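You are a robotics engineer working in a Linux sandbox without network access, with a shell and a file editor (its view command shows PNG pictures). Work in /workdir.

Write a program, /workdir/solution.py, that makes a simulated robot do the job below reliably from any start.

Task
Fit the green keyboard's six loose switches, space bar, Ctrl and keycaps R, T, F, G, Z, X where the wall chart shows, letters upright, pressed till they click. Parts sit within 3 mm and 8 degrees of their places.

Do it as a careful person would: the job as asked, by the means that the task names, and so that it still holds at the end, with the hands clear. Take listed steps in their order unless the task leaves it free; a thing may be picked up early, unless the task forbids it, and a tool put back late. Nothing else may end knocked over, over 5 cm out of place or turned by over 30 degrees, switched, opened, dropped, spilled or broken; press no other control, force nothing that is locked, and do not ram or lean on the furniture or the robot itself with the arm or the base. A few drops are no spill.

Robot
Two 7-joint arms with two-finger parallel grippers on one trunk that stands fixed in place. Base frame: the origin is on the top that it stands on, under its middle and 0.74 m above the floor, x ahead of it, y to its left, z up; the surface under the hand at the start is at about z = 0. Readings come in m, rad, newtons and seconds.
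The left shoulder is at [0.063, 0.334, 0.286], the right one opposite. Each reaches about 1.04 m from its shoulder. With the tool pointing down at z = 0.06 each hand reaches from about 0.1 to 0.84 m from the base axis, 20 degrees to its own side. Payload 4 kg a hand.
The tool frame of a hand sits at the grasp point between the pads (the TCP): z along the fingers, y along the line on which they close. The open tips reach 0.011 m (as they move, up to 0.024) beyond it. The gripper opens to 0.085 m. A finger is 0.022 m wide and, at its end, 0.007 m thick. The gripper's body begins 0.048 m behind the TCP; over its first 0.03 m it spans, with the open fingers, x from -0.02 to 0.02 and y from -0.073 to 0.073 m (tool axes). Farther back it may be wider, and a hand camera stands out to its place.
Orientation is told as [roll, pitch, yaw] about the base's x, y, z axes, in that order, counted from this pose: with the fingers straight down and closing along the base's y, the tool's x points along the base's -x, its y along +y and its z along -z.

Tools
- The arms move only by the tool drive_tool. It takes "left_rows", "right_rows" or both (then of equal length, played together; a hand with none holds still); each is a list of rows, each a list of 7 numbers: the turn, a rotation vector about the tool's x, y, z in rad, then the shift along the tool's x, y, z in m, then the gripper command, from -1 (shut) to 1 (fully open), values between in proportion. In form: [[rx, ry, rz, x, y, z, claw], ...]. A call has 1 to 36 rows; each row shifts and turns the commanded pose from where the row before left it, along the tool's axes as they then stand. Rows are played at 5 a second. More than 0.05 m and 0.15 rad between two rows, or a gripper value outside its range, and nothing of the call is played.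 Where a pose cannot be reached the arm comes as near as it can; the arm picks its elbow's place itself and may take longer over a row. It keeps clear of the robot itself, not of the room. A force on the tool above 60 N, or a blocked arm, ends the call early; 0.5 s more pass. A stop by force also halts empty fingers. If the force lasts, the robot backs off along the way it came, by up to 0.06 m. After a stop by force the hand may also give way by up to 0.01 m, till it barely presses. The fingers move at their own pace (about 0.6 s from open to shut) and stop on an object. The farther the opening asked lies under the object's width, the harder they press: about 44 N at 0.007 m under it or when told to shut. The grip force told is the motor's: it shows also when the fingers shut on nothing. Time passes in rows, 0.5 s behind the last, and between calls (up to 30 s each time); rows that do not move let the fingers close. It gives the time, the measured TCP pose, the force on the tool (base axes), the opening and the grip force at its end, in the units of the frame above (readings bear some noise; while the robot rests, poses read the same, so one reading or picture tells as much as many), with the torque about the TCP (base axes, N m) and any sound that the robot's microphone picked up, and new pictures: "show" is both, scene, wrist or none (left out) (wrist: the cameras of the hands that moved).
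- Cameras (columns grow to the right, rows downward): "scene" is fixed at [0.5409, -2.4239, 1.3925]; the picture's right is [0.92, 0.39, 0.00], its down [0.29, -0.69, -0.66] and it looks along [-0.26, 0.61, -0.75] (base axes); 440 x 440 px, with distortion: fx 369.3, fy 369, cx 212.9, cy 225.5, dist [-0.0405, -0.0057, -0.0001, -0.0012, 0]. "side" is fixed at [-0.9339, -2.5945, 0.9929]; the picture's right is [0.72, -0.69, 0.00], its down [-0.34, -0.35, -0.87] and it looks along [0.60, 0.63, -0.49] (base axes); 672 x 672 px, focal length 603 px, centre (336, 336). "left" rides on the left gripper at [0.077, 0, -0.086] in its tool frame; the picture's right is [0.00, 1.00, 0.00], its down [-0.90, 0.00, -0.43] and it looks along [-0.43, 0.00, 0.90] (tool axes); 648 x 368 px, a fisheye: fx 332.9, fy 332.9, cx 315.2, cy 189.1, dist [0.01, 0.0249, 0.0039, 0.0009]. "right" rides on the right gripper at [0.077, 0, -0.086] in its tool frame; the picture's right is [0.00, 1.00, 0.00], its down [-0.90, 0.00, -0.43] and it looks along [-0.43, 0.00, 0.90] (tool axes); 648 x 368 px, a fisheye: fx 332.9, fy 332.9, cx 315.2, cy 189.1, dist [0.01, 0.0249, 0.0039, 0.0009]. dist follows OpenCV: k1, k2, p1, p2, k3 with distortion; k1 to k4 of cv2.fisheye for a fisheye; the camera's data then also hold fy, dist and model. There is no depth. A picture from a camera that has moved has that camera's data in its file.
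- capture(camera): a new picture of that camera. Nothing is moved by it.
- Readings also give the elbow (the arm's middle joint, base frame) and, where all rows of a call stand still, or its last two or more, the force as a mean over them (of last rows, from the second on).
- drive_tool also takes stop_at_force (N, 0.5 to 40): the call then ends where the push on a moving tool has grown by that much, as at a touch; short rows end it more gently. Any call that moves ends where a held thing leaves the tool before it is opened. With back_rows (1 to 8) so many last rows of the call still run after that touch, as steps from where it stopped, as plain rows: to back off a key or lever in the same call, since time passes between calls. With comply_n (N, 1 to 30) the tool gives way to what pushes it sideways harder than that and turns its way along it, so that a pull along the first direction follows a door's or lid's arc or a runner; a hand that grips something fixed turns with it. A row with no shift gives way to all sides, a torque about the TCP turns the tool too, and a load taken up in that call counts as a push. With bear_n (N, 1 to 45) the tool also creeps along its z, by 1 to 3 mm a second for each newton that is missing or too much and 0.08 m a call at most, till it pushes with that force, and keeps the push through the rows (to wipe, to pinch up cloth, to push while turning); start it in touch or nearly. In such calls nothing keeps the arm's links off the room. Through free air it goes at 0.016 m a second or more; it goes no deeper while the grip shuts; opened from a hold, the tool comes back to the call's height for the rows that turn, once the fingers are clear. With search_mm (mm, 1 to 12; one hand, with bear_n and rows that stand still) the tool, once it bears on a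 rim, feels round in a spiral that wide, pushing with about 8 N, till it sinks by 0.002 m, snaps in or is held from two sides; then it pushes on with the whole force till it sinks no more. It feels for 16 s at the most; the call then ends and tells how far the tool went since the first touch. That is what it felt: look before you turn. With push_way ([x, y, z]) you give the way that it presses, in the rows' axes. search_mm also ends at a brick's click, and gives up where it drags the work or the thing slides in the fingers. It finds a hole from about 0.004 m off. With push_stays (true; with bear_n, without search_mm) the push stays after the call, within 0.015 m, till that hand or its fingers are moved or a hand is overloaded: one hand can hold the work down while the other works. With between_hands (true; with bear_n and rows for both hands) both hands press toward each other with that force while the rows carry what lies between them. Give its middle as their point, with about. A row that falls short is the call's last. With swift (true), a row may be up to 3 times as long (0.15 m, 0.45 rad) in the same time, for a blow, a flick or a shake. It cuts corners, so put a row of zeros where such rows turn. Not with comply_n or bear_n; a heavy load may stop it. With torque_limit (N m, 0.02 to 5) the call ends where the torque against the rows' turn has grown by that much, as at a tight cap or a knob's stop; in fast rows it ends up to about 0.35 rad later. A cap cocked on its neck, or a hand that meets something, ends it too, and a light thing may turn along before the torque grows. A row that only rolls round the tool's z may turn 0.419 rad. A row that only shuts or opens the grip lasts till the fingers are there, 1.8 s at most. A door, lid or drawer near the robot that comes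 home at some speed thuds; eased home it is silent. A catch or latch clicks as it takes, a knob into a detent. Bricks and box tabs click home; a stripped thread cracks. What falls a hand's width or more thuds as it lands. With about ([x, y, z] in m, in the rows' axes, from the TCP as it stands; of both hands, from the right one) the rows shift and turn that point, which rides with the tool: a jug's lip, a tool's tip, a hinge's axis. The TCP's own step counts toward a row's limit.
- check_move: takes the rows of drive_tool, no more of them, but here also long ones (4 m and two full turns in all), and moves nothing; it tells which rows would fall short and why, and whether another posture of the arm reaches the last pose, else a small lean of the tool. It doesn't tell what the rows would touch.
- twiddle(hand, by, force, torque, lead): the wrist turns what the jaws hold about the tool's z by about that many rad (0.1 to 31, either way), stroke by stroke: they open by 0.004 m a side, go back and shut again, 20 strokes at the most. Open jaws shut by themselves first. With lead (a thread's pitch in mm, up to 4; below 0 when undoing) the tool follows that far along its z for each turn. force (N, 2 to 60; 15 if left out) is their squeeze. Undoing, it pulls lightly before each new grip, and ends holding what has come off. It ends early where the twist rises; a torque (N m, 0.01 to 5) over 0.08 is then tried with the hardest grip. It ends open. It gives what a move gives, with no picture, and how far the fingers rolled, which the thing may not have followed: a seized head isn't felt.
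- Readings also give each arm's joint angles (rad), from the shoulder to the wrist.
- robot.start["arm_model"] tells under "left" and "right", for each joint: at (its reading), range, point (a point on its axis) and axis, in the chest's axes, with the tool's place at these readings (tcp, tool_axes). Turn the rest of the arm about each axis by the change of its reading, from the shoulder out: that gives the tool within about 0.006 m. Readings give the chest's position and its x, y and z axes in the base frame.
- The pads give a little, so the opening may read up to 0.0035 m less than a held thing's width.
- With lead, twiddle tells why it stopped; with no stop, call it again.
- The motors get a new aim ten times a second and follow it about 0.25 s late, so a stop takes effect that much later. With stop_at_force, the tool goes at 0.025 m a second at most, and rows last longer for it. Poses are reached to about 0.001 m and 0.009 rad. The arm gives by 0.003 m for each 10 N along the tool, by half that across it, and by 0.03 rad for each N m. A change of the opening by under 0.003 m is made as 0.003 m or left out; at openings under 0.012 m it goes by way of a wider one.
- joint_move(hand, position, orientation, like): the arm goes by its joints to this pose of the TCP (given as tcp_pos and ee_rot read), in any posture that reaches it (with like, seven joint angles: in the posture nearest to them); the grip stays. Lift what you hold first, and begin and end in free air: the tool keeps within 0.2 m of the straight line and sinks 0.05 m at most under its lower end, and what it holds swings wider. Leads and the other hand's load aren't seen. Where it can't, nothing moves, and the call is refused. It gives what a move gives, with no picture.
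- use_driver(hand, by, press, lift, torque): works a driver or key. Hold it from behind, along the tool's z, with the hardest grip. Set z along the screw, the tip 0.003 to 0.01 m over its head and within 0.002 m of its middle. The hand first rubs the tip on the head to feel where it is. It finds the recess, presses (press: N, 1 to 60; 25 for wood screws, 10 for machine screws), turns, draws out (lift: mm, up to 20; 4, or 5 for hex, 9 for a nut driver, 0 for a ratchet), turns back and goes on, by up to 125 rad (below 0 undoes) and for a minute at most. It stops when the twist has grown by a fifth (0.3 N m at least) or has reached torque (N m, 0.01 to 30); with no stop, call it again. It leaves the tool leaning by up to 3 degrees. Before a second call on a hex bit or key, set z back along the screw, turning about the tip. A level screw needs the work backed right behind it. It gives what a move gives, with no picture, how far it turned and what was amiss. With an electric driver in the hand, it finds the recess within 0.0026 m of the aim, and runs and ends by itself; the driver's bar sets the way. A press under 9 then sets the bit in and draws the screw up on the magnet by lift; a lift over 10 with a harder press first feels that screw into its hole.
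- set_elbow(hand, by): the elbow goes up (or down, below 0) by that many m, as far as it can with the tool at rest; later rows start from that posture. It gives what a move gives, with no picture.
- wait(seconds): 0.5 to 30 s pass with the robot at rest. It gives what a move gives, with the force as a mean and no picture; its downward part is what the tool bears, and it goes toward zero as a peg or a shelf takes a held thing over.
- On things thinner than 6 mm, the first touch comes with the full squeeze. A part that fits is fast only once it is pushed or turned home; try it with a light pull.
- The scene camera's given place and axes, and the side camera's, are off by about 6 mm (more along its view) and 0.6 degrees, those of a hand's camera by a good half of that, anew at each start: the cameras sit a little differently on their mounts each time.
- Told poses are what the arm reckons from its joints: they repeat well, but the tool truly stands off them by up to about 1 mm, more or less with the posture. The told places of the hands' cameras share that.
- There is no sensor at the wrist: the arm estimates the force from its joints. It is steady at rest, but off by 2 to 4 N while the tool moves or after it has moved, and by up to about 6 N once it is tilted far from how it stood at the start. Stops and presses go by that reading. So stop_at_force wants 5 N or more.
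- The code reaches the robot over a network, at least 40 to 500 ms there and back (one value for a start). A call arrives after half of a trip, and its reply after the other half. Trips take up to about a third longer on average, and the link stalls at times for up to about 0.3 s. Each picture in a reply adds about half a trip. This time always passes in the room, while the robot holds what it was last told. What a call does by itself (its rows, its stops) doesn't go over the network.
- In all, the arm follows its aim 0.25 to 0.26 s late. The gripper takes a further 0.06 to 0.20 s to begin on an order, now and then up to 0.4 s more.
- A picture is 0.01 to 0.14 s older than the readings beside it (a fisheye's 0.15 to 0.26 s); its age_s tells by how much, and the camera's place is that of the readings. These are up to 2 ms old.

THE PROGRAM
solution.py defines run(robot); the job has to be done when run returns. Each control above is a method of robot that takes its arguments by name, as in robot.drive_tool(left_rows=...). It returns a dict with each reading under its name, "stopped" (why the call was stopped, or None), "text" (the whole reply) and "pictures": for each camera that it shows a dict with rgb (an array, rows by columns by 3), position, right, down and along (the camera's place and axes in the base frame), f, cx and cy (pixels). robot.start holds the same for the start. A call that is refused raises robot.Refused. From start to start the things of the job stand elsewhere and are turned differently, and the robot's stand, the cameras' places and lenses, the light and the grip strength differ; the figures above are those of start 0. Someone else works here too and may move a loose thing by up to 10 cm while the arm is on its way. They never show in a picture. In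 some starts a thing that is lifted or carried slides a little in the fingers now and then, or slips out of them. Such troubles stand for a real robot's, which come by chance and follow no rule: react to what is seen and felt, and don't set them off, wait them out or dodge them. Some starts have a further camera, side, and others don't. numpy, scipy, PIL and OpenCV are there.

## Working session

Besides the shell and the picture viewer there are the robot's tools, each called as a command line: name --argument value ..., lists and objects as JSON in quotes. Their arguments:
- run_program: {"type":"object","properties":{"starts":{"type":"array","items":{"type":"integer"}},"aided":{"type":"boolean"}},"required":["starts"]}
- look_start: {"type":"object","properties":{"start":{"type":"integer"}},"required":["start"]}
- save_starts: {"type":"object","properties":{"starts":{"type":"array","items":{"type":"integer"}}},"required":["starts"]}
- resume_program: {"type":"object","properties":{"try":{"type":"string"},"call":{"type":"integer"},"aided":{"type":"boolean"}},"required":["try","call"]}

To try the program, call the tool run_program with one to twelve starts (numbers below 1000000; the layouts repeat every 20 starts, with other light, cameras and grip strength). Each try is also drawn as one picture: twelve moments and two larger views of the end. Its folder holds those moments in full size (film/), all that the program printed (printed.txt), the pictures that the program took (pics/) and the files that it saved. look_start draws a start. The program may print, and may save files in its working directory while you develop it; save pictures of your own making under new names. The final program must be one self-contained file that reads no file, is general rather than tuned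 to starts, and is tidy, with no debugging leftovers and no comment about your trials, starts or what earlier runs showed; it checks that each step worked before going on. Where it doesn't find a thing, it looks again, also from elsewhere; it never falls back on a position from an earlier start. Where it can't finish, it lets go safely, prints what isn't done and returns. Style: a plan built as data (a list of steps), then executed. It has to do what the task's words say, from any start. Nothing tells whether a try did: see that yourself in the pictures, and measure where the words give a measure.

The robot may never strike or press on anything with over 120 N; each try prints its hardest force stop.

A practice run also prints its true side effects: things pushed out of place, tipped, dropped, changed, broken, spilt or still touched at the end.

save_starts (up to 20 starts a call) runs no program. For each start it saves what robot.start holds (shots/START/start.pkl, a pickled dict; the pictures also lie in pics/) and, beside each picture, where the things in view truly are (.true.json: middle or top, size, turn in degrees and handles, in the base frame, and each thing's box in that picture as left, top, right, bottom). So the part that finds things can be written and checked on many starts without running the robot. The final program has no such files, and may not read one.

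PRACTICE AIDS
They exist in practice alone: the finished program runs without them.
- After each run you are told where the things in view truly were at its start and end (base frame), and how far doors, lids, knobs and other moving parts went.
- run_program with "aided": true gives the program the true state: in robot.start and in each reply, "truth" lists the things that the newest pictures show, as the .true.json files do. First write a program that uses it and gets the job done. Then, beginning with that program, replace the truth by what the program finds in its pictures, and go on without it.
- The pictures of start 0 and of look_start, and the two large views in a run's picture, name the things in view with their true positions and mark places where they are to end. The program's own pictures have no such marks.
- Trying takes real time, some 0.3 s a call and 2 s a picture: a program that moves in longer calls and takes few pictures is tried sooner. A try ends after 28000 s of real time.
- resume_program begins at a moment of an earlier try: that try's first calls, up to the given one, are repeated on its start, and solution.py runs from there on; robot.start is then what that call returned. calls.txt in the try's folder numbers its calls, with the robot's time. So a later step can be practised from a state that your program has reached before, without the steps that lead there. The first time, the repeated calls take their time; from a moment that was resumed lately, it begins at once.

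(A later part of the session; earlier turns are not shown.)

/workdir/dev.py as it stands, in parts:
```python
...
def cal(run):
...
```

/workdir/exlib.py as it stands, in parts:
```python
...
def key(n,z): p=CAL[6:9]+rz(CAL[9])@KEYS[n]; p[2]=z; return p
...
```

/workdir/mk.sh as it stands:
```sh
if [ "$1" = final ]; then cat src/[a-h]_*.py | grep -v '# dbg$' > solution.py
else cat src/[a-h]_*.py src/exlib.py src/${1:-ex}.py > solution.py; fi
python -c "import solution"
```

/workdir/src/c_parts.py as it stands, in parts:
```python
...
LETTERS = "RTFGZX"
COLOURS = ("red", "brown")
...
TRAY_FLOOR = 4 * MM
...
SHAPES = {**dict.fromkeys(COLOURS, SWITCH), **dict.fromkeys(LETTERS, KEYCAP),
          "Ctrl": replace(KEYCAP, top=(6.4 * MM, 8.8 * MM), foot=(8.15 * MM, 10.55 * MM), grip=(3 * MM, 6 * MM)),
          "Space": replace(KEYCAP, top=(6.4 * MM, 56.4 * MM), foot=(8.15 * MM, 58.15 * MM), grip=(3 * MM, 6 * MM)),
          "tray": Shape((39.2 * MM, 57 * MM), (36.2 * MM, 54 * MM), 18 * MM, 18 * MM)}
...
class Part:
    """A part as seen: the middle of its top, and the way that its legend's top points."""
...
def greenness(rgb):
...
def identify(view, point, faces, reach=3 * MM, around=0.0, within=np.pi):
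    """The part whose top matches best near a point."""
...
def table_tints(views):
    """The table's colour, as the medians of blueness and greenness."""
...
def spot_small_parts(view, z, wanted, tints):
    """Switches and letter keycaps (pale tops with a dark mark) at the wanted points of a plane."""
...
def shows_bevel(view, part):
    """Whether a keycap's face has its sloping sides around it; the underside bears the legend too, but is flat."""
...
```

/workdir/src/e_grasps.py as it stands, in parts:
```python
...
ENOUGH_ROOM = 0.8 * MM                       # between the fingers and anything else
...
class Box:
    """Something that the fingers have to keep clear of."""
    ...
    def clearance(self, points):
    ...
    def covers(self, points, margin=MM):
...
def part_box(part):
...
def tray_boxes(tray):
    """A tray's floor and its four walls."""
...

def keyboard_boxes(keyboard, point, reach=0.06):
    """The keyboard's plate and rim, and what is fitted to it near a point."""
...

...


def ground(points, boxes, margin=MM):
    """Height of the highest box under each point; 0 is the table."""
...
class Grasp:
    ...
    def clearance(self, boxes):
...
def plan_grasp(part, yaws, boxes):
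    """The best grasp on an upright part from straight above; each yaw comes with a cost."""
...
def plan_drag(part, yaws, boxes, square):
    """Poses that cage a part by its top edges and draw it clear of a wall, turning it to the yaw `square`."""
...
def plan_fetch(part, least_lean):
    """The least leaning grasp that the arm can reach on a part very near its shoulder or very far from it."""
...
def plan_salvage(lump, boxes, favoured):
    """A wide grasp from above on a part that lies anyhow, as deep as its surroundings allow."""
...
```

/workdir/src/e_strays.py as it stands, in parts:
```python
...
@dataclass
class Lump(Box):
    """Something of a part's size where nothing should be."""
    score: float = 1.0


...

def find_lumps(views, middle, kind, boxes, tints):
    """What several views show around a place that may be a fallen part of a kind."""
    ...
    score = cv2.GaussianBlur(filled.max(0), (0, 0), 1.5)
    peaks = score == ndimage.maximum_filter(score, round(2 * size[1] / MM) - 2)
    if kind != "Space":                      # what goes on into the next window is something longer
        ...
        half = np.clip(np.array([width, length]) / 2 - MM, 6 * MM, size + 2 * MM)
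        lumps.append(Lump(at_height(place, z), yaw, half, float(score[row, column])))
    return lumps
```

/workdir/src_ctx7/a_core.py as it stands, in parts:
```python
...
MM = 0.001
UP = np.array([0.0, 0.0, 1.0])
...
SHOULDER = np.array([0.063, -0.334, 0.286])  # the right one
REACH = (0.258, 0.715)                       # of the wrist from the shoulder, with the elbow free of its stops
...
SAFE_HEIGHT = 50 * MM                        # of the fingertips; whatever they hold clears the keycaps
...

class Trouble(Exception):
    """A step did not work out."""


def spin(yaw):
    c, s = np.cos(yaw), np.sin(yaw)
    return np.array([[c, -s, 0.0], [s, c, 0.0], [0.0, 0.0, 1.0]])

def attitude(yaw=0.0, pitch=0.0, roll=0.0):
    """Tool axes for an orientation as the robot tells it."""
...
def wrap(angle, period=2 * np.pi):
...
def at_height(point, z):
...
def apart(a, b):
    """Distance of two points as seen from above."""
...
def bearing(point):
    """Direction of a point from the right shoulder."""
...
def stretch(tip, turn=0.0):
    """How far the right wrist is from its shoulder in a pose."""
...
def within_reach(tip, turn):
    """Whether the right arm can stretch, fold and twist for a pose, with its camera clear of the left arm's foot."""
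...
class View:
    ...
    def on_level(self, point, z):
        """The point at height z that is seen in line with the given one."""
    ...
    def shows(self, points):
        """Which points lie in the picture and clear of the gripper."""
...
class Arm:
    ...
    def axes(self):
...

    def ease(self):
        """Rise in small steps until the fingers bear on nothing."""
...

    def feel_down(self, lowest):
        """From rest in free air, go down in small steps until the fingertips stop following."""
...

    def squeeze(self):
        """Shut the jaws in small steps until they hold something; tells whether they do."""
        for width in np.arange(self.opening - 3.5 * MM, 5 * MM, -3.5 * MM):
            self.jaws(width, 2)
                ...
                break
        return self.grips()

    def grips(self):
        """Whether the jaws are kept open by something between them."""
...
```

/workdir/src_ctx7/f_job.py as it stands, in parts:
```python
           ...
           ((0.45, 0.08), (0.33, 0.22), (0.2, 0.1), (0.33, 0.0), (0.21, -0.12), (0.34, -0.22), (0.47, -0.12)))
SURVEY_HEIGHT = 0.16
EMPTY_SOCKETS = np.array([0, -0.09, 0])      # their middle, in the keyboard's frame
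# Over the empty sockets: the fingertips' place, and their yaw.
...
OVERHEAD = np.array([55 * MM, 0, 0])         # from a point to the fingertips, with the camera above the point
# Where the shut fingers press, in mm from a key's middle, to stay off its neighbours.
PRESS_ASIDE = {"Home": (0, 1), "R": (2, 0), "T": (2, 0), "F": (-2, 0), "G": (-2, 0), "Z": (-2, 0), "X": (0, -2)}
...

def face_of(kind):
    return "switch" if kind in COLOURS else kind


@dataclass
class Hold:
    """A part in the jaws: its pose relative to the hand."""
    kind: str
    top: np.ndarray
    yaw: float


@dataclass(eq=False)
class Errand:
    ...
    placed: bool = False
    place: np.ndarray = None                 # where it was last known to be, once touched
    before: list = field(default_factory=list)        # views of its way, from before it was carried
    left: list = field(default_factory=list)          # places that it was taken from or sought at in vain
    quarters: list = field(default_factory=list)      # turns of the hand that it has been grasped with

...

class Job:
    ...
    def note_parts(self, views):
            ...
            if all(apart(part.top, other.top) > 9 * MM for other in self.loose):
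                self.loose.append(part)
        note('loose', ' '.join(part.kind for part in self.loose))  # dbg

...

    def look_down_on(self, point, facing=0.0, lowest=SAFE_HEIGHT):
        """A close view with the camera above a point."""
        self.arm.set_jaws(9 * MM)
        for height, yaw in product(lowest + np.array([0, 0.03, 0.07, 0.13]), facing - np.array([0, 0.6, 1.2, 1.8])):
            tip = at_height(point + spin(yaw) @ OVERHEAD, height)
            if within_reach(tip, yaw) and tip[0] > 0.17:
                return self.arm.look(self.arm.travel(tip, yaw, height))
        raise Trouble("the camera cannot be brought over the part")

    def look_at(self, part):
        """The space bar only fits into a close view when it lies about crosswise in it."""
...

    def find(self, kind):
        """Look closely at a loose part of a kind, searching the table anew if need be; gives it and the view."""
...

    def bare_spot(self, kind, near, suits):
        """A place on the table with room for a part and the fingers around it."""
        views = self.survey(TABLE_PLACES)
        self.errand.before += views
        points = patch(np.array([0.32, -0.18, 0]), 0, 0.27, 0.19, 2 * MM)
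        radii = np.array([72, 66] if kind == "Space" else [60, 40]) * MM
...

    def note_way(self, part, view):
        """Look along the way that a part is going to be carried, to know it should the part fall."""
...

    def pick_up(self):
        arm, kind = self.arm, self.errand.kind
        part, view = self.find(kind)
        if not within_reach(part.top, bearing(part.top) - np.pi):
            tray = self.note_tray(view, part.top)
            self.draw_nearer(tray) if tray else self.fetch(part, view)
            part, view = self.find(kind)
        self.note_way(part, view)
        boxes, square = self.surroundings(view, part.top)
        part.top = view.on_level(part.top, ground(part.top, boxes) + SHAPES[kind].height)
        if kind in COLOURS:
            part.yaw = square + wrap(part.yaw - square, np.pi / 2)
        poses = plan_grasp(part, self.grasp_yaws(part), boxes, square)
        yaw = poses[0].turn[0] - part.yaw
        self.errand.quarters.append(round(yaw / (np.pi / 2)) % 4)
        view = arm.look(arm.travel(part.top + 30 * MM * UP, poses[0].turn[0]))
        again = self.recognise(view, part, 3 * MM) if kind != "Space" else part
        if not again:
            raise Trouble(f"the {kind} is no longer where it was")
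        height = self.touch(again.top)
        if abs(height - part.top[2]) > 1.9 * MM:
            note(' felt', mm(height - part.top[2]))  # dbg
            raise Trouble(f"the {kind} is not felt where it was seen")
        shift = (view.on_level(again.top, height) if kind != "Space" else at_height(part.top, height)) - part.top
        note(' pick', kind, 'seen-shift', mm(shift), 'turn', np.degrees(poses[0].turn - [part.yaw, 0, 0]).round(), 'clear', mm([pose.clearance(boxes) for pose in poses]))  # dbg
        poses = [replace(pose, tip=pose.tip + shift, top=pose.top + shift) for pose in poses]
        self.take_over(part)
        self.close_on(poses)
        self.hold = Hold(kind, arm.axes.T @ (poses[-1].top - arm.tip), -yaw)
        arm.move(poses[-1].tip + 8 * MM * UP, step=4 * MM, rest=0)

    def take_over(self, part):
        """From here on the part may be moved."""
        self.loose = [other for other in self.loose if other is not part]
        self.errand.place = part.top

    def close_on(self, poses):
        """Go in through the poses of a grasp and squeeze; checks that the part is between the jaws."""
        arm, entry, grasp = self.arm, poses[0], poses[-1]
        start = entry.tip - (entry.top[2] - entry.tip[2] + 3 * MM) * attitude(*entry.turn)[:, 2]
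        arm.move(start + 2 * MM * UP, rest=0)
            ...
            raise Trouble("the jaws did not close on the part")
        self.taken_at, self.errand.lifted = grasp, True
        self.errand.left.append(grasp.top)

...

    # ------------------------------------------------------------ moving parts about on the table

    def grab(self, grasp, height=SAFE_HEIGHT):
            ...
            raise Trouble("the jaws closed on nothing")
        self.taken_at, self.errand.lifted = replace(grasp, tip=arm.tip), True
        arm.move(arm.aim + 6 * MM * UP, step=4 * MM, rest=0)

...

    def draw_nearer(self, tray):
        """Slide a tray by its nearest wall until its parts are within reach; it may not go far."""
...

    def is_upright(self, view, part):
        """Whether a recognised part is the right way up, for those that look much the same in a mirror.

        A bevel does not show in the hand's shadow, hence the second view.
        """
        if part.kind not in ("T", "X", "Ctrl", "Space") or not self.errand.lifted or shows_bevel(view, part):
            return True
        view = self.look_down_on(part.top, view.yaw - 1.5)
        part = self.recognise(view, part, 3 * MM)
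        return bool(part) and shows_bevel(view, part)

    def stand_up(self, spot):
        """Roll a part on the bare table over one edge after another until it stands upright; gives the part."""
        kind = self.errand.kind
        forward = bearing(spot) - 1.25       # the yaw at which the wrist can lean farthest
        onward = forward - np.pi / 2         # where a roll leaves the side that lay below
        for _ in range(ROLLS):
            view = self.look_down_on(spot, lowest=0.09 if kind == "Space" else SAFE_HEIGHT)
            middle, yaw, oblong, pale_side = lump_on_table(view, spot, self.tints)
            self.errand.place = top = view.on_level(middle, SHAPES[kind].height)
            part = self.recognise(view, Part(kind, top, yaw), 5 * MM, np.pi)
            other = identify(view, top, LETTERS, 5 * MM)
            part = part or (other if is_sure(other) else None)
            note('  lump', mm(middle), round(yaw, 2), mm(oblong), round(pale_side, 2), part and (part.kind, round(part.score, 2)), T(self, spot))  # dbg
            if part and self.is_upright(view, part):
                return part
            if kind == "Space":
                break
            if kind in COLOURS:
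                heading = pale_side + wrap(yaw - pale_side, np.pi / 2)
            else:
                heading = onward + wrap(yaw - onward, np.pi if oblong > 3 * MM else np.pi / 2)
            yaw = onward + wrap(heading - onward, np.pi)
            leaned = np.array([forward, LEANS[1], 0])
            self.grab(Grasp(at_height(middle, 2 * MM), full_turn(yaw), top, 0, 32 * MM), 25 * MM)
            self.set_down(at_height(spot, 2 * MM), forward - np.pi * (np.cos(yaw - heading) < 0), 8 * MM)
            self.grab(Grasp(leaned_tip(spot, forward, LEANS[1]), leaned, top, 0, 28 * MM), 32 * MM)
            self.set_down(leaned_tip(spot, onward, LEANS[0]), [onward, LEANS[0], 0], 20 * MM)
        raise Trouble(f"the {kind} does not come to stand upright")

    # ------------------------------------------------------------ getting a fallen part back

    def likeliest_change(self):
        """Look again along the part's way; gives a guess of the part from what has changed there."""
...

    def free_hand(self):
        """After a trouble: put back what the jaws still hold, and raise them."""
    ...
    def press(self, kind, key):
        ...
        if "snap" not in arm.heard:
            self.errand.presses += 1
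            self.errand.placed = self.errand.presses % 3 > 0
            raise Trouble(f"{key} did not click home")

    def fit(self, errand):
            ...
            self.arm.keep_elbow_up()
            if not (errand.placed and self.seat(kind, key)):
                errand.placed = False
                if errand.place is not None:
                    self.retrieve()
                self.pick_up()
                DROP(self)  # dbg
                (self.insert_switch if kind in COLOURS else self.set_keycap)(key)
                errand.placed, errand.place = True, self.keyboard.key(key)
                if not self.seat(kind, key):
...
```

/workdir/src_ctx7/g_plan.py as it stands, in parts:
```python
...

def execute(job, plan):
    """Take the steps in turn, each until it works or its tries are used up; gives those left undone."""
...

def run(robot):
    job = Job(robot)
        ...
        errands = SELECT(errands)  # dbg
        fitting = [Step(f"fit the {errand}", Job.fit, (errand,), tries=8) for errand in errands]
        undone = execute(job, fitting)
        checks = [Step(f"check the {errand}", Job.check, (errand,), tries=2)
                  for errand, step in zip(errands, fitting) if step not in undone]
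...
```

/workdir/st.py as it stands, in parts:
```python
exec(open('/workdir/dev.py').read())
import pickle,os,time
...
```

View /workdir/v/a.png

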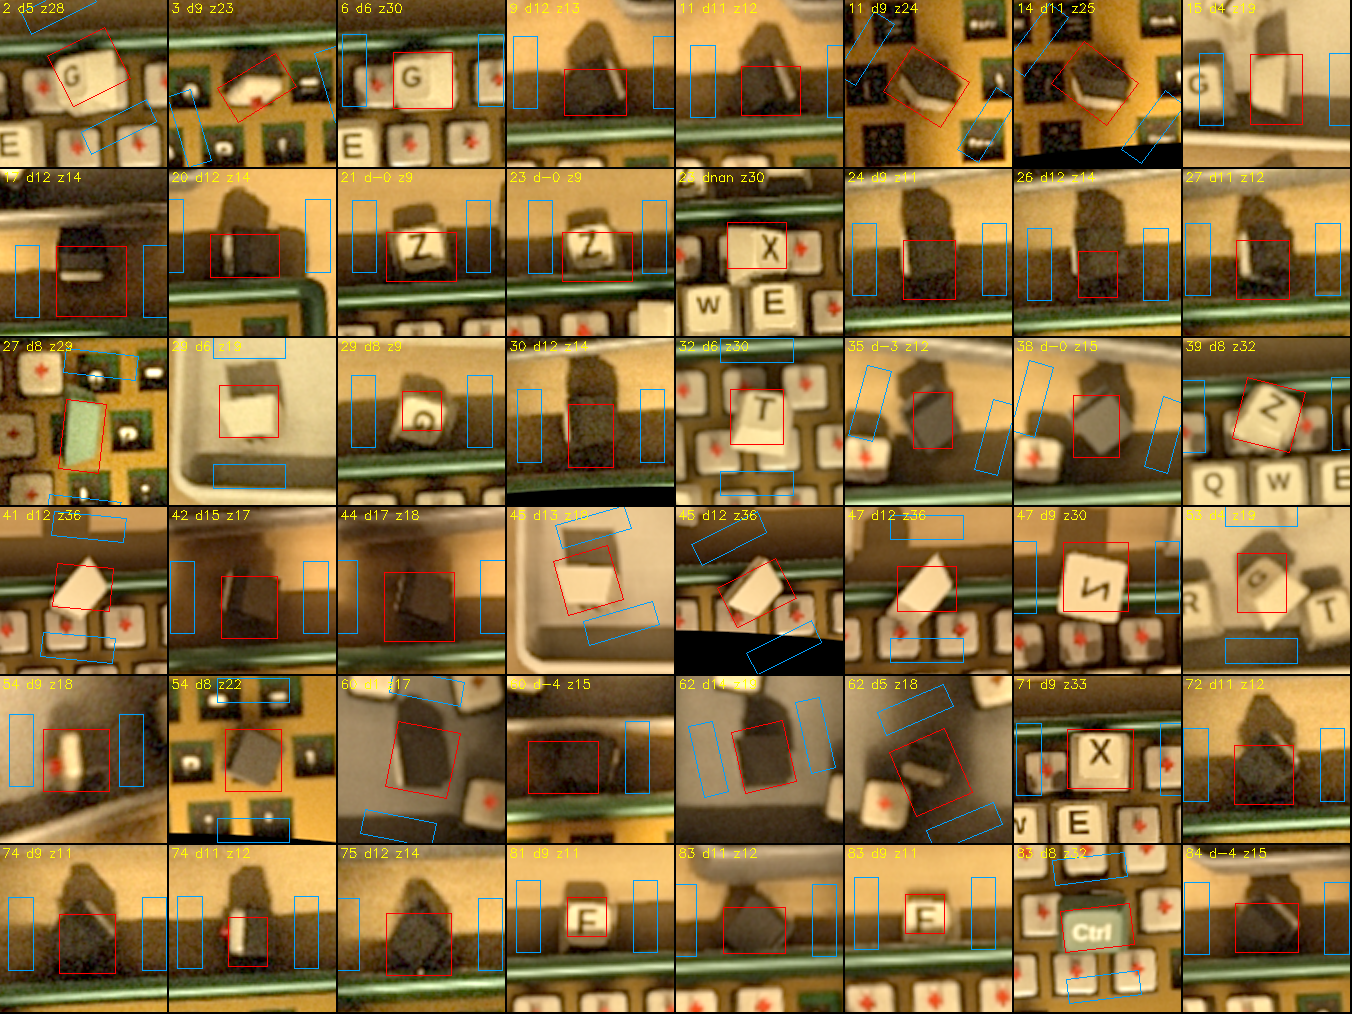

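```bash
cd /workdir && python - <<'E'
def sub(s,a,b,n=1):
    assert s.count(a)>=1,a
    return s.replace(a,b) if n==0 else s.replace(a,b,n)
def between(s,a,b,new):
    i=s.index(a); j=s.index(b,i); return s[:i]+new+s[j:]

p='src/e_strays.py'; s=open(p).read()
s=sub(s,'''class Lump(Box):
    """Something of a part's size where nothing should be."""
    score: float = 1.0
''','''class Lump(Part):
    """Something that may be a part lying anyhow, with the half sizes of its outline."""
    half: tuple = ()
''')
s=sub(s,"peaks = score == ndimage.maximum_filter(score, round(2 * size[1] / MM) - 2)","peaks = (score == ndimage.maximum_filter(score, 15)) & Box(middle, 0, (0.07, 0.095)).covers(points)")
s=sub(s,'''        lumps.append(Lump(at_height(place, z), yaw, half, float(score[row, column])))
    return lumps
''','''        lumps.append(Lump(kind, at_height(place, z), yaw, float(score[row, column]), half))
    return [lump for lump in lumps if kind != "Space" or lump.half[1] > 35 * MM and is_green(views, lump, tints)]
''')
s=sub(s,'''def find_lumps(''','''def is_green(views, lump, tints):
    rgb, seen = mosaic(views, patch(lump.top, lump.yaw, lump.half[1], 3 * MM, MM))
    return seen.any() and np.median(greenness(rgb[seen])) > tints[1] + 0.3


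def find_lumps(''')
open(p,'w').write(s)

p='src/e_grasps.py'; s=open(p).read()
s=sub(s,'''def keyboard_boxes(''','''def facing_wall(tray, point):
    """The way from a tray's middle to the wall that faces a point."""
    length, width = SHAPES["tray"].top
    walls = np.array([[length, 0, 0], [-length, 0, 0], [0, width, 0], [0, -width, 0]]) @ spin(tray.yaw).T
    return max(walls, key=lambda wall: (point - tray.top - wall) @ wall / np.linalg.norm(wall))


def keyboard_boxes(''')
open(p,'w').write(s)

p='src/a_core.py'; s=open(p).read()
s=between(s,"    def ease(self):","    def feel_down(","")
s=sub(s,'''class Trouble(Exception):
    """A step did not work out."""
''','''class Trouble(Exception):
    """A step did not work out."""


class Missing(Trouble):
    """A part has been sought everywhere in vain."""
''')
s=sub(s,"for width in np.arange(self.opening - 3.5 * MM, 5 * MM, -3.5 * MM):","for width in np.arange(self.opening - 3.5 * MM, 5 * MM, -3.5 * MM):")
s=sub(s,"""                break
        return self.grips()
""","""                break
        return self.grips() and self.opening > 8 * MM
""")
s=sub(s,"until they hold something; tells whether they do.","until they hold something; tells whether that is as thick as a part.")
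open(p,'w').write(s)

p='src/f_job.py'; s=open(p).read()
s=sub(s,'''# Where the shut fingers press''','''# From there to the places from which a fallen part is sought; wider than the hand's shadow.
SWEEP = np.array([(-10, -70, 0), (-50, -45, 0), (-10, -15, 0), (-50, 15, 0), (-10, 45, 0), (-50, 70, 0)]) * MM
# Where the shut fingers press''')
s=sub(s,'''    before: list = field(default_factory=list)        # views of its way, from before it was carried
    left: list = field(default_factory=list)          # places that it was taken from or sought at in vain
''','''    groped: list = field(default_factory=list)        # places at which it was believed to have fallen
''')
s=sub(s,'''def face_of(kind):
    return "switch" if kind in COLOURS else kind
''','''def face_of(kind):
    return "switch" if kind in COLOURS else kind


def viewpoint(point, facing, lowest):
    """The fingertips' place and yaw that bring the camera above a point; None if the arm cannot."""
    for height, yaw in product(lowest + np.array([0, 0.03, 0.07, 0.13]), facing - np.array([0, 0.6, 1.2, 1.8])):
        tip = at_height(point + spin(yaw) @ OVERHEAD, height)
        if within_reach(tip, yaw) and tip[0] > 0.17:
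            return tip, yaw
    return None
''')
s=between(s,"    def look_down_on(","    def look_at(",'''    def look_down_on(self, point, facing=0.0, lowest=SAFE_HEIGHT):
        """A close view with the camera above a point."""
        pose = viewpoint(point, facing, lowest)
        if not pose:
            raise Trouble("the camera cannot be brought over the part")
        self.arm.set_jaws(9 * MM)
        return self.arm.look(self.arm.travel(*pose, pose[0][2]))

''')
s=between(s,"    def find(self, kind):","    def bare_spot(",'''    def is_upright(self, view, part):
        """Whether a recognised part is the right way up; a keycap's underside looks much like its face.

        A bevel does not show in the hand's shadow, hence the second view.
        """
        if part.kind in COLOURS or not self.errand.lifted or shows_bevel(view, part):
            return True
        view = self.look_down_on(part.top, view.yaw - 1.5)
        part = self.recognise(view, part, 3 * MM)
        return bool(part) and shows_bevel(view, part)

    def upright_part(self, view, guess):
        """The part that stands upright about where one is guessed, be it of another kind; else None."""
        part = self.recognise(view, guess, 7 * MM, np.pi)
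        if not part and guess.kind != "Space":
            others = (identify(view, guess.top, faces, 7 * MM) for faces in (LETTERS, ["switch"]))
            part = next(filter(is_sure, others), None)
        note('  upright?', mm(guess.top), part and (part.kind, round(part.score, 2)), T(self, guess.top))  # dbg
        return part if part and self.is_upright(view, part) else None

    def note_part(self, part):
        self.loose = [other for other in self.loose if apart(other.top, part.top) > 9 * MM] + [part]

    def find(self, kind):
        """Look closely at a loose part of a kind, searching the table anew if need be; gives it and the view."""
        for attempt in range(4):
            if attempt == 3:
                self.retrieve(15)
            elif attempt:
                self.note_parts(self.survey(next(self.surveys)))
            near = 0 * UP if self.errand.place is None else self.errand.place
            alike = [part for part in self.loose if face_of(part.kind) == face_of(kind)]
            for guess in sorted(alike, key=lambda part: (part.kind != kind, apart(part.top, near))):
                view = self.look_at(guess)
                part = self.recognise(view, guess, 8 * MM)
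                note(' seen', guess.kind, part and (part.kind, round(part.score, 2)))  # dbg
                self.loose = [other for other in self.loose if other is not guess]
                if part and self.is_upright(view, part):
                    self.note_part(part)
                    if part.kind == kind:
                        return part, view
        raise Missing(f"no loose {kind} is to be seen")

    def tray_at(self, point, margin=0.0):
        return next((tray for tray in self.trays
                     if Box(tray.top, tray.yaw, SHAPES["tray"].top).covers(point, margin)), None)

    def surroundings(self, view, point):
        """Boxes for what is under and near a point, and the yaw of the tray or keyboard there."""
        tray = None if self.keyboard.covers(point) else self.note_tray(view, point)
        if not tray and self.tray_at(point, 25 * MM):
            self.note_tray(view, self.tray_at(point, 25 * MM).top)
        near = spot_small_parts(view, 14 * MM, lambda other: 9 * MM < apart(other, point) < 0.06
                                and not self.keyboard.covers(other), self.tints)
        near += [part for part in self.loose if part.kind in ("Space", "Ctrl") and 9 * MM < apart(part.top, point)]
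        boxes = [box for other in near for box in part_box(other)] + [Box(0 * UP, 0, (9, 9))]
        boxes += [box for other in self.trays if apart(other.top, point) < 0.11 for box in tray_boxes(other)]
        if self.keyboard.covers(point, 0.04):
            boxes += keyboard_boxes(self.keyboard, point)
        return boxes, (tray or self.keyboard).yaw

''')
s=sub(s,"        self.errand.before += views\n","")
s=between(s,"    def note_way(","    # ------------------------------------------------------------ moving parts about",'''    def pick_up(self):
        """Take the errand's part, after bringing it within reach and making room for the fingers."""
        kind = self.errand.kind
        for _ in range(5):
            part, view = self.find(kind)
            if not within_reach(part.top, bearing(part.top) - np.pi):
                tray = self.note_tray(view, part.top)
                self.draw_nearer(tray) if tray else self.fetch(part)
                continue
            boxes, square = self.surroundings(view, part.top)
            part.top = view.on_level(part.top, ground(part.top, boxes) + SHAPES[kind].height)
            if kind in COLOURS:
                part.yaw = square + wrap(part.yaw - square, np.pi / 2)
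            grasp = plan_grasp(part, self.grasp_yaws(part), boxes)
            if grasp.clearance(boxes) > ENOUGH_ROOM:
                note(' pick', kind, 'turn', np.degrees(grasp.turn[0] - part.yaw).round(), 'clear', mm(grasp.clearance(boxes)), mm(grasp.tip - part.top))  # dbg
                return self.take(part, grasp)
            entry, end = plan_drag(part, self.grasp_yaws(part), boxes, square)
            note(' drag', kind, 'turn', np.degrees(entry.turn - [part.yaw, 0, 0]).round(), 'clear', mm([grasp.clearance(boxes), entry.clearance(boxes), end.clearance(boxes)]), mm(entry.tip - part.top), mm(end.top - entry.top))  # dbg
            if entry.clearance(boxes) > -0.5 * MM and end.clearance(boxes) > 0:
                self.draw_clear(part, entry, end)
            else:
                self.take_over(part)
                self.note_part(self.salvage(Lump(kind, part.top, part.yaw, half=SHAPES[kind].foot), boxes))
        raise Trouble(f"the fingers find no room around the {kind}")

    def take_over(self, part):
        """From here on the part may be moved."""
        self.loose = [other for other in self.loose if other is not part]
        self.errand.place = part.top

    def go_in(self, part, pose):
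        """Look at a part and touch it, then let the fingers down its sides; gives how far it is off the plan."""
        arm, yaw = self.arm, pose.turn[0]
        self.errand.quarters.append(round((yaw - part.yaw) / (np.pi / 2)) % 4)
        view = arm.look(arm.travel(part.top + 30 * MM * UP, yaw))
        again = self.recognise(view, part, 3 * MM) if part.kind != "Space" else part
        if not again:
            raise Trouble(f"the {part.kind} is no longer where it was")
        self.take_over(part)
        along = spin(yaw)[:, 0]
        height = self.touch(again.top + (pose.tip - part.top) @ along * along)
        if abs(height - part.top[2]) > 1.9 * MM:
            note(' felt', mm(height - part.top[2]))  # dbg
            raise Trouble(f"the {part.kind} is not felt where it was seen")
        shift = (view.on_level(again.top, height) if part.kind != "Space" else at_height(part.top, height)) - part.top
        start = pose.tip + shift - (pose.top[2] - pose.tip[2] + 3 * MM) * attitude(*pose.turn)[:, 2]
        arm.move(start + 2 * MM * UP, rest=0)
        arm.set_jaws(pose.opening)
        arm.move(start + 2 * MM * UP, pose.turn, rest=2)
        arm.settle(start)
        clear = arm.lower_to(pose.tip + shift)
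        note('  in', mm(shift), mm(arm.axes.T @ (arm.tip - pose.tip - shift)), arm.read("contact_force")[2])  # dbg
        if not clear:
            raise Trouble("something is in the fingers' way")
        return shift

    def take(self, part, grasp):
        """Squeeze a part and lift it a little; checks that it is between the jaws."""
        arm = self.arm
        shift = self.go_in(part, grasp)
        grasp = replace(grasp, tip=grasp.tip + shift, top=grasp.top + shift)
        arm.jaws(grasp.opening - 3 * MM, 2)
        arm.jaws(grasp.width - 3 * MM, 3)
        note('  shut', mm(arm.axes.T @ (arm.tip - grasp.tip)), mm(arm.opening), arm.read("grip_force"))  # dbg
        if abs(arm.opening - grasp.width) > 1.5 * MM or not arm.grips():
            raise Trouble("the jaws did not close on the part")
        self.taken_at, self.errand.lifted = grasp, True
        self.hold = Hold(part.kind, arm.axes.T @ (grasp.top - arm.tip), part.yaw - grasp.turn[0])
        arm.move(grasp.tip + 8 * MM * UP, step=4 * MM, rest=0)

    def draw_clear(self, part, entry, end):
        """Cage a part by its top edges and slide it away from a wall."""
        arm = self.arm
        shift = self.go_in(part, entry)
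        if arm.tip[2] > entry.tip[2] + shift[2] + 0.2 * MM:      # resting on the wall, the fingers would drag it along
            resting = arm.tip[2]
            arm.move(entry.tip + shift + 3 * MM * UP)
            arm.lower_to(at_height(entry.tip + shift, resting + 0.3 * MM))
            note('  eased', mm(arm.tip[2] - resting))  # dbg
        arm.jaws(entry.opening - 3 * MM, 2)
        over = at_height(end.tip + shift, arm.aim[2] - arm.trim[2])
        arm.move(over, end.turn, step=MM)
        arm.jaws(entry.opening + MM)
        arm.move(over + 12 * MM * UP, step=4 * MM, rest=0)
        self.errand.place = (part.top + 3 * end.top) / 4
        self.note_part(replace(part, top=self.errand.place, yaw=part.yaw + end.turn[0] - entry.turn[0]))

''')
s=sub(s,"        self.taken_at, self.errand.lifted = replace(grasp, tip=arm.tip), True\n","        self.taken_at, self.errand.lifted, self.errand.placed = replace(grasp, tip=arm.tip), True, False\n")
s=between(s,"    def draw_nearer(","    def stand_up(",'''    def slide_tray(self, tray, wall, way):
        """Slide a tray by one of its walls, outward or (below 0) inward."""
        arm, outward = self.arm, wall / np.linalg.norm(wall)
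        tip = tray.top + wall - 1.5 * MM * outward - 3.2 * MM * UP
        yaw = wrap(np.arctan2(outward[1], outward[0]), np.pi) - np.pi / 2
        arm.set_jaws(10 * MM)
        arm.play(arm.travel(tip + 8 * MM * UP, yaw), 0)
        arm.settle(tip + 6 * MM * UP, tolerance=0.6 * MM)
        if not arm.lower_to(tip):
            raise Trouble("the fingers do not get astride the tray's wall")
        self.tray_leeway -= abs(way)
        for thing in [part for part in self.loose if self.tray_at(part.top) is tray] + [tray]:
            thing.top = thing.top + way * outward
        note(' tray', mm(tip), mm(way * outward), round(yaw, 2))  # dbg
        arm.move(tip + (way + np.sign(way) * 3.5 * MM) * outward, step=2 * MM, rest=0)
        arm.move(tip + way * outward, step=2 * MM, rest=0)
        arm.move(arm.aim + 12 * MM * UP, step=4 * MM, rest=0)

    def draw_nearer(self, tray):
        """Slide a tray until its parts are within reach; it may not go far."""
        wall = facing_wall(tray, SHOULDER)
        inside = [part.top for part in self.loose if self.tray_at(part.top) is tray]
        for way in np.arange(5 * MM, self.tray_leeway, MM):
            if all(stretch(top + way * wall / np.linalg.norm(wall)) < REACH[1] - 7 * MM for top in inside):
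                return self.slide_tray(tray, wall, way)
        raise Trouble("the tray is out of reach")

    def fetch(self, part):
        """Move a part from where the hand has to lean to reach it to where it can come straight down."""
        grasp = plan_fetch(part, 0.1 + 0.1 * (self.errand.tries % 4))
        lead = grasp.tip - at_height(part.top, 0)
        spot = self.bare_spot(part.kind, part.top, lambda spot: within_reach(spot + lead, grasp.turn))
        note(' fetch', mm(part.top), np.degrees(grasp.turn).round(), mm(spot))  # dbg
        self.take_over(part)
        self.grab(grasp)
        self.set_down(spot + lead, grasp.turn, grasp.tip[2] + (16 * MM if stretch(part.top) < 0.3 else SAFE_HEIGHT))
        self.note_part(replace(part, top=at_height(spot, part.top[2])))

''')
s=between(s,"            part = self.recognise(view, Part(kind, top, yaw), 5 * MM, np.pi)","            if kind == \"Space\":\n                break",'''            note('  lump', mm(middle), round(yaw, 2), mm(oblong), round(pale_side, 2))  # dbg
            part = self.upright_part(view, Part(kind, top, yaw))
            if part:
                return part
''')
s=between(s,"    def likeliest_change(","    def free_hand(",'''    def scan(self, middle):
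        """Look at a place from several sides; gives what may be the errand's part there."""
        arm, keyboard = self.arm, self.keyboard
        views = [self.look_down_on(middle, lowest=SCAN_HEIGHT)]
        yaw = arm.turn[0]
        views += [arm.look(arm.rows(tip, yaw, 0.03)) for tip in arm.aim + SWEEP @ spin(yaw).T if within_reach(tip, yaw)]
        for tray in [tray for tray in self.trays if apart(tray.top, middle) < 0.12]:
            self.note_tray(min(views, key=lambda view: apart(view.tip - OVERHEAD, tray.top)), tray.top)
        for part in self.loose:
            shown = [view for view in views[::3] if view.shows(part.top) and apart(view.place, part.top) < 0.14]
            again = next(filter(None, (self.recognise(view, part, 8 * MM) for view in shown)), part)
            part.top, part.yaw = again.top, again.yaw
        boxes = keyboard_boxes(keyboard, middle, 0.16) + [box for tray in self.trays for box in tray_boxes(tray)]
        boxes += [box for part in self.loose for box in part_box(part)]
        SAVE_SCAN(self, middle, views, boxes)  # dbg
        return find_lumps(views, middle, self.errand.kind, boxes, self.tints)

    def retrieve(self, extent):
        """Seek a part that has been touched or dropped in so many places, and stand it upright off the keyboard."""
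        errand, lumps = self.errand, []
        lost_at = self.keyboard.centre if errand.place is None else errand.place

        def likelihood(lump):
            return lump.score / (1 + (apart(lump.top, lost_at) / 0.15) ** 2)

        places = [lost_at + [0.12 * row, 0.17 * column, 0] for row, column in product(range(2, -3, -1), range(-3, 4))]
        places = [place for place in sorted(places, key=lambda place: apart(place, lost_at))
                  if 0.12 < place[0] < 0.55 and place[1] > -0.36 and viewpoint(place, 0, SCAN_HEIGHT)][:extent]
        for place in places:
            for lump in self.scan(place):
                lump.score *= 0.65 ** sum(apart(lump.top, other) < 8 * MM for other in errand.groped)
                lumps += [lump] * (lump.score > 0.2)
            lumps.sort(key=likelihood)
            note(' lumps', mm(place, 0), [(mm(lump.top, 0).tolist(), round(lump.score, 2)) for lump in lumps[::-1][:4]], STRAYS(self))  # dbg
            while lumps and (likelihood(lumps[-1]) > 0.3 or place is places[-1]):
                lump = lumps.pop()
                lumps = [other for other in lumps if apart(other.top, lump.top) > lump.half[1]]
                part = self.recover(lump)
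                self.note_part(part)
                errand.place = part.top if part.kind == errand.kind else lost_at
                if part.kind == errand.kind:
                    return

    def recover(self, lump):
        """See to it that a lump stands upright off the keyboard; gives the part that it is."""
        view = self.look_at(lump)
        boxes, _ = self.surroundings(view, lump.top)
        part = None
        if not self.keyboard.covers(lump.top, 5 * MM) and self.errand.tries % 4 < 3:
            floor = TRAY_FLOOR if self.tray_at(lump.top) else 0
            part = self.upright_part(view, replace(lump, top=at_height(lump.top, floor + SHAPES[lump.kind].height)))
        return part or self.salvage(lump, boxes)

    def salvage(self, lump, boxes):
        """Take a part from wherever it lies to the bare table and stand it up there; gives the part."""
        errand = self.errand
        errand.groped.append(lump.top)
        favoured = -1 + 1.2 * (errand.tries % 3 - 1)
        grasp, tray = plan_salvage(lump, boxes, favoured), self.tray_at(lump.top, 25 * MM)
        hemmed_in = grasp.tip[2] > 6 * MM and not self.tray_at(lump.top) and not self.keyboard.covers(lump.top)
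        if hemmed_in and tray and self.tray_leeway > 14 * MM:
            self.slide_tray(tray, facing_wall(tray, lump.top), -14 * MM)
            grasp = plan_salvage(lump, self.surroundings(self.look_at(lump), lump.top)[0], favoured)
        note(' salvage', mm(lump.top), round(lump.yaw, 2), mm(lump.half), mm(grasp.tip), T(self, lump.top))  # dbg
        if grasp.tip[2] > lump.top[2] - MM:
            raise Trouble("the fingers cannot get down the sides of the fallen part")
        spot = self.bare_spot(lump.kind, lump.top, lambda spot: apart(spot, SHOULDER) > 0.35)
        self.grab(grasp)
        self.set_down(at_height(spot, 2 * MM), bearing(spot) - 1.25)
        return self.stand_up(at_height(spot, 0))

''')
s=sub(s,"SURVEY_HEIGHT = 0.16\n","SURVEY_HEIGHT, SCAN_HEIGHT = 0.16, 0.1\n")
s=sub(s,'''            self.errand.presses += 1
            self.errand.placed = self.errand.presses % 3 > 0
''','''            self.errand.presses += 1
''')
s=sub(s,'''            if not (errand.placed and self.seat(kind, key)):
                errand.placed = False
                if errand.place is not None:
                    self.retrieve()
                self.pick_up()
''','''            worth_pressing = errand.placed and (errand.presses < 3 or errand.tries % 2)
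            if not (worth_pressing and self.seat(kind, key)):
                if errand.place is not None:
                    self.retrieve(3)
                self.pick_up()
''')
s=sub(s,"errand.placed, errand.place = True, self.keyboard.key(key)","errand.placed, errand.place, errand.presses = True, self.keyboard.key(key), 0")
s=sub(s,"        self.taken_at, self.errand.lifted = grasp, True\n","        self.taken_at, self.errand.lifted, self.errand.placed = grasp, True, False\n")
open(p,'w').write(s)

p='src/g_plan.py'; s=open(p).read()
s=between(s,"def execute(","def run(",'''def attempt(job, step):
    """Try a step until it works or its tries are used up; tells whether it worked."""
    for _ in range(step.tries):
        try:
            step.action(job, *step.arguments)
            return True
        except (Trouble, ValueError, cv2.error) as trouble:
            note('TROUBLE', trouble, mm(job.arm.tip), '' if isinstance(trouble, Trouble) else __import__('traceback').format_exc())  # dbg
            print(f"{step.name}: {str(trouble).split(';')[0]}")
            with suppress(Trouble):
                job.free_hand()
            if isinstance(trouble, Missing) or job.arm.reply["time"] > PATIENCE:
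                break
    return False


def execute(job, plan):
    """Take the steps in turn; gives those left undone."""
    return [step for step in plan if not attempt(job, step)]


''')
s=sub(s,'''(errand,), tries=8) for errand in errands]
        undone = execute(job, fitting)
''','''(errand,), tries=6) for errand in errands]
        undone = execute(job, fitting)
        undone = execute(job, undone)        # with the other parts out of the way
''')
open(p,'w').write(s)
E
cat >> src/exlib.py <<'E'
import pickle
SCANS=[]
def STRAYS(job):
    return [(t['name'][:5],mm(t['centre'],0).tolist(),t.get('tilt')) for t in job.arm.reply.get('truth',[]) if t.get('tilt') is not None and ('key switch' in t['name'] or ' keycap' in t['name'] or 'space' in t['name'])
            and all(apart(t['centre'],p.top)>0.006 for p in job.loose) and not any(apart(t['centre'],job.keyboard.key(n))<0.004 and t['centre'][2]<0.0295 for n in set(KEYS)-job.keyboard.sockets)]
def SAVE_SCAN(job,middle,views,boxes):
    SCANS.append(dict(kind=job.errand.kind,middle=middle,pics=list(range(PICS[0]-len(views)+1,PICS[0]+1)),boxes=[(b.top,b.yaw,b.half) for b in boxes],tints=job.tints,truth=STRAYS(job)))
    pickle.dump(SCANS,open('scans.pkl','wb'))
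E
sh mk.sh ex_drop && python chk.py | tail -20; cat chk.py | head -30
```

```text
undefined kind top
unused whole patterns
unused ring socket_edges
unused eye fit_outline
unused colour chart_marks
unused key tints
unused paper tints
unused wall tray_boxes
unused z relief
unused total relief
unused shade slopes
unused grid find_lumps
unused cost grasp_yaws
[1084, 1291, 1448, 1451, 1532, 1653, 1740, 1838, 1947] 2051
import ast,builtins,sys,re
src=open('solution.py').read(); tree=ast.parse(src)
import solution,symtable
def walk(t):
    for s in t.get_symbols():
        if s.is_global() and s.is_referenced() and not hasattr(solution,s.get_name()) and not hasattr(builtins,s.get_name()): print('undefined',s.get_name(),t.get_name())
        if t.get_type()==symtable.SymbolTableType.FUNCTION and s.is_local() and s.is_assigned() and not s.is_referenced() and s.get_name() not in '_' and not any(s.get_name() in [x.get_name() for x in c.get_symbols()] for c in t.get_children()): print('unused',s.get_name(),t.get_name())
    for c in t.get_children(): walk(c)
walk(symtable.symtable(src,'s','exec'))
defined=set(re.findall(r'def (\w+)',src))|{n.attr for n in ast.walk(tree) if isinstance(n,ast.Attribute) and isinstance(n.ctx,ast.Store)}|set(re.findall(r'^    (\w+)(?::| =)',src,re.M))
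for n in ast.walk(tree):
    if isinstance(n,ast.Attribute) and n.attr not in defined:
        b=n.value; name=b.id if isinstance(b,ast.Name) else b.attr if isinstance(b,ast.Attribute) else None
        if name in('self','arm','keyboard','errand','job','hold','part','grasp','view','guess','step','Job','entry'): print('attr?',name,n.attr,n.lineno)
for name in re.findall(r'^\s*(?:def|class) (\w+)',src,re.M)+re.findall(r'^([A-Z_]+) =',src,re.M):
    if len(re.findall(r'\b'+name+r'\b',src))<2 and not name.startswith('__') and name!='run': print('never used',name)
print([i+1 for i,l in enumerate(src.splitlines()) if len(l)>120][:9],len(src.splitlines()))
```

```bash
cd /workdir && python - <<'E'
def sub(s,a,b):
    assert s.count(a)==1,(s.count(a),a)
    return s.replace(a,b)
p='src/f_job.py'; s=open(p).read()
s=sub(s,'''    def note_part(self, part):
        self.loose = [other for other in self.loose if apart(other.top, part.top) > 9 * MM] + [part]
''','''    def note_part(self, part):
        """A part is known to stand upright; it is the first of its kind to be taken."""
        self.loose = [part] + [other for other in self.loose if apart(other.top, part.top) > 9 * MM]
        if part.kind == self.errand.kind:
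            self.errand.place = None
''')
s=sub(s,'''                self.loose.append(part)
        note('loose\'''','''                self.loose.append(part)
        self.loose.sort(key=lambda part: np.linalg.norm(part.top))
        note('loose\'''')
s=sub(s,'''            near = 0 * UP if self.errand.place is None else self.errand.place
''','')
s=sub(s,"key=lambda part: (part.kind != kind, apart(part.top, near))):","key=lambda part: part.kind != kind):")
s=sub(s,'''                    if part.kind == kind:
                        return part, view
''','''                    if part.kind == kind:
                        return part, view
                elif guess.kind == kind:
                    self.errand.place = guess.top
''')
s=sub(s,'''        self.errand.place = (part.top + 3 * end.top) / 4
        self.note_part(replace(part, top=self.errand.place, yaw=part.yaw + end.turn[0] - entry.turn[0]))
''','''        self.note_part(replace(part, top=(part.top + 3 * end.top) / 4, yaw=part.yaw + end.turn[0] - entry.turn[0]))
''')
s=sub(s,'''                errand.place = part.top if part.kind == errand.kind else lost_at
                if part.kind == errand.kind:
                    return
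''','''                if part.kind == errand.kind:
                    return
                errand.place = lost_at
''')
s=sub(s,'''            shown = [view for view in views[::3] if view.shows(part.top) and apart(view.place, part.top) < 0.14]
''','''            shown = [view for view in views if view.shows(part.top) and apart(view.place, part.top) < 0.12]
''')
s=sub(s,"place: np.ndarray = None                 # where it was last known to be, once touched","place: np.ndarray = None                 # where it was last, while it is not known to stand upright")
open(p,'w').write(s)
E
cat > src/ex_drop.py <<'E'
PATIENCE=2000
RNG=[None]; FIRST=[True]
def rng(job):
    if RNG[0] is None: RNG[0]=np.random.default_rng(int(abs(job.arm.mount_error[0])*1e9))
    return RNG[0]
_exec=execute
def execute(job,plan):
    if plan and plan[0].action is Job.fit:
        if not FIRST[0]: return plan
        FIRST[0]=False
        r=rng(job); sw=[plan[i] for i in sorted(r.choice(6,3,replace=False))]; le=[plan[8]]+[plan[9+i] for i in sorted(r.choice(5,3,replace=False))]
        green=plan[6+r.integers(2)]; out=[]
        for s in [le[0],sw[0],le[1],green,sw[1],le[2],sw[2],le[3]]:
            s.arguments[0].drop=True
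            if job.arm.reply['time']<1500:
                s.tries=5; u=_exec(job,[s]); out+=u; note('RESULT',s.name,'FAILED' if u else 'ok',s.arguments[0].tries)
        return out
    return _exec(job,plan)
def CHECKS(c): return []
def DROP(job):
    e=job.errand; arm=job.arm
    if getattr(e,'drop',False):
        e.drop=False; r=rng(job); f=min(1,r.uniform(0.05,1.3))
        tip=job.keyboard.key(e.key,job.carry_height(e.key)); turn=job.keyboard.yaw+wrap(-job.hold.yaw+np.pi-0.5)-np.pi+0.5
        if e.kind=='Space': turn=arm.turn[0]+wrap(turn-arm.turn[0],np.pi)
        if f==1: tip=tip+np.array([*r.uniform(-0.008,0.008,2),0])
        rows=arm.travel(at_height(arm.aim+(tip-arm.aim)*f,tip[2]),arm.turn[0]+(turn-arm.turn[0])*f,tip[2])
        arm.set_jaws(arm.opening+6*MM)
        for row in rows[-1:]: row[6]=arm.claw
        try: arm.play(rows,2)
        finally: note('DROPPED',round(f,2),mm(arm.tip))
        raise Trouble('dropped')
E
sh mk.sh ex_drop
cat > t6.py <<'E'
exec(open('/workdir/dev.py').read())
import time
V,kb=cal('025_start100'); job=Job.__new__(Job); job.keyboard=kb; job.tints=table_tints(V[1:5]); job.trays=[]; job.loose=[]
job.note_parts(V[1:5])
for n,kind,key in ((76,'R','R'),):
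    pass
for run in ('025_start100','025_start103','025_start107'):
    V,kb=cal(run); job.keyboard=kb; job.tints=table_tints(V[1:5]); job.trays=[]; job.note_parts(V[1:5]); allp=list(job.loose)
    for part in allp:
        if part.kind in('Space','Ctrl'): continue
        v=min((v for v in V[1:5] if v.shows(part.top)),key=lambda v:apart(v.place,part.top))
        if not job.tray_at(part.top): job.note_tray(v,part.top)
    for part in allp:
        if part.kind in('Space','Ctrl'): continue
        job.errand=Errand(part.kind,part.kind if part.kind in LETTERS else '0'); tr=job.tray_at(part.top)
        boxes=[b for o in allp if o is not part and apart(o.top,part.top)<0.06 for b in part_box(o)]+tray_boxes(tr)
        part=replace(part,top=at_height(part.top,TRAY_FLOOR+SHAPES[part.kind].height))
        if part.kind in COLOURS: part.yaw=tr.yaw+wrap(part.yaw-tr.yaw,np.pi/2)
        t=time.time(); g=plan_grasp(part,job.grasp_yaws(part),boxes); s=f"{part.kind} {mm((part.top-tr.top)@spin(tr.yaw),0)[:2]} {np.degrees(part.yaw-tr.yaw):.0f} direct q{np.degrees(g.turn[0]-part.yaw):.0f} c{mm(g.clearance(boxes))} {mm((g.tip-part.top)@spin(g.turn[0]),0)}"
        if g.clearance(boxes)<ENOUGH_ROOM:
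            a,b=plan_drag(part,job.grasp_yaws(part),boxes,tr.yaw); s+=f" DRAG {np.degrees(a.turn-[part.yaw,0,0]).round()} off {mm((a.tip-part.top)@spin(a.turn[0]),0)} c{mm([a.clearance(boxes),b.clearance(boxes)])} way {mm(b.top-a.top,0)} {time.time()-t:.1f}s"
        print(s)
E
python t6.py
```

```text
loose Ctrl red red red F T brown red brown X R Z Space G
loose Ctrl red red red F T brown red brown X R Z Space G
red [-18.  -4.] -15 direct q0 c1.8 [ 0.  0. -3.]
red [-17.  30.] -38 direct q0 c1.5 [ 5.  0. -3.]
red [-17. -36.] -6 direct q0 c0.9 [ 0.  0. -3.]
F [-18. -32.] 18 direct q0 c-0.9 [ 0.  0. -3.] DRAG [ 0.  0. -4.] off [ 3. -0. -2.] c[1.3 2.1] way [0. 4. 0.] 0.1s
T [-18.  -0.] -3 direct q0 c2.1 [ 0.  0. -4.]
brown [14. -2.] 8 direct q0 c4.6 [ 0.  0. -3.]
red [16. 28.] 12 direct q0 c2.8 [ 0.  0. -3.]
brown [ 14. -37.] 6 direct q-90 c0.9 [ 0.  0. -3.]
X [ 17. -35.] 10 direct q-0 c-0.9 [ 0.  0. -3.] DRAG [-90.   0.   4.] off [-8.  0. -2.] c[1.3 1.3] way [-6.  0.  0.] 0.1s
R [-18.  35.] 22 direct q-0 c-0.9 [-2.  0. -3.] DRAG [-90.   0.  -4.] off [ 8. -0. -2.] c[1.3 2.1] way [ 6. -0.  0.] 0.1s
Z [19.  1.] 18 direct q-0 c2.2 [-3.  0. -4.]
G [17. 35.] 10 direct q0 c-0.9 [ 0.  0. -3.] DRAG [0. 0. 4.] off [-10.   0.  -2.] c[1.3 2.2] way [-0. -6.  0.] 0.1s
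loose Space red red red Ctrl F T brown brown red R X Z G
red [-18.  -3.] -11 direct q-0 c3.1 [ 0.  0. -3.]
red [-18.  32.] -35 direct q-0 c1.0 [ 5. -0. -3.]
red [-17. -35.] -0 direct q-0 c0.9 [ 0.  0. -3.]
F [-20. -32.] 18 direct q0 c-0.9 [ 0.  0. -3.] DRAG [ 0.  0. -4.] off [ 3. -0. -2.] c[1.3 1.8] way [-0.  4.  0.] 0.1s
T [-20.  -0.] -7 direct q0 c2.1 [ 0.  0. -4.]
brown [14.  1.] 11 direct q-0 c4.6 [ 0.  0. -3.]
brown [ 15. -36.] 9 direct q-0 c0.9 [ 0.  0. -3.]
red [15. 31.] 15 direct q-0 c0.9 [ 0.  0. -3.]
R [-19.  35.] 22 direct q-0 c-1.4 [ 0.  0. -3.] DRAG [-90.   0.   0.] off [10.  0. -2.] c[0.5 2.9] way [-14.  -0.   0.] 0.1s
X [ 15. -36.] 9 direct q-0 c-0.9 [ 0.  0. -3.] DRAG [-90.   0.   4.] off [ 0.  0. -2.] c[1.3 2.3] way [-4. -0.  0.] 0.1s
Z [17.  1.] 15 direct q-0 c2.1 [ 0.  0. -4.]
G [16. 35.] -10 direct q-0 c-0.9 [ 0.  0. -3.] DRAG [-90.   0.   4.] off [-0.  0. -2.] c[1.3 2. ] way [-4. -0.  0.] 0.1s
loose Space F Ctrl red red T red R X red brown brown Z G
F [-20. -32.] 18 direct q0 c-0.9 [ 0.  0. -3.] DRAG [ 0.  0. -4.] off [ 3. -0. -2.] c[1.2 2. ] way [0. 4. 0.] 0.1s
red [-18.  32.] -35 direct q-0 c0.9 [ 2. -0. -3.]
red [-18.  -3.] -12 direct q0 c2.8 [ 0.  0. -3.]
T [-20.  -0.] -5 direct q0 c2.1 [ 0.  0. -4.]
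red [-17. -35.] -2 direct q-0 c0.9 [ 0.  0. -3.]
R [-19.  35.] 22 direct q-0 c-1.5 [ 0.  0. -3.] DRAG [-90.   0.   0.] off [10.  0. -2.] c[0.5 3.1] way [-14.   0.   0.] 0.1s
X [ 15. -36.] 11 direct q-0 c-0.9 [ 0.  0. -3.] DRAG [-90.   0.   4.] off [-0.  0. -2.] c[1.3 2.3] way [-4.  0.  0.] 0.1s
red [15. 31.] 12 direct q-0 c0.9 [ 0.  0. -3.]
brown [14.  1.] 10 direct q0 c4.6 [ 0.  0. -3.]
brown [ 15. -35.] 8 direct q-0 c0.9 [ 0.  0. -3.]
Z [17.  1.] 16 direct q-0 c2.1 [ 0.  0. -4.]
G [15. 35.] -6 direct q0 c-0.9 [ 0.  0. -3.] DRAG [-90.   0.   4.] off [ 0.  0. -2.] c[1.3 2.1] way [-4.  0.  0.] 0.1s
```

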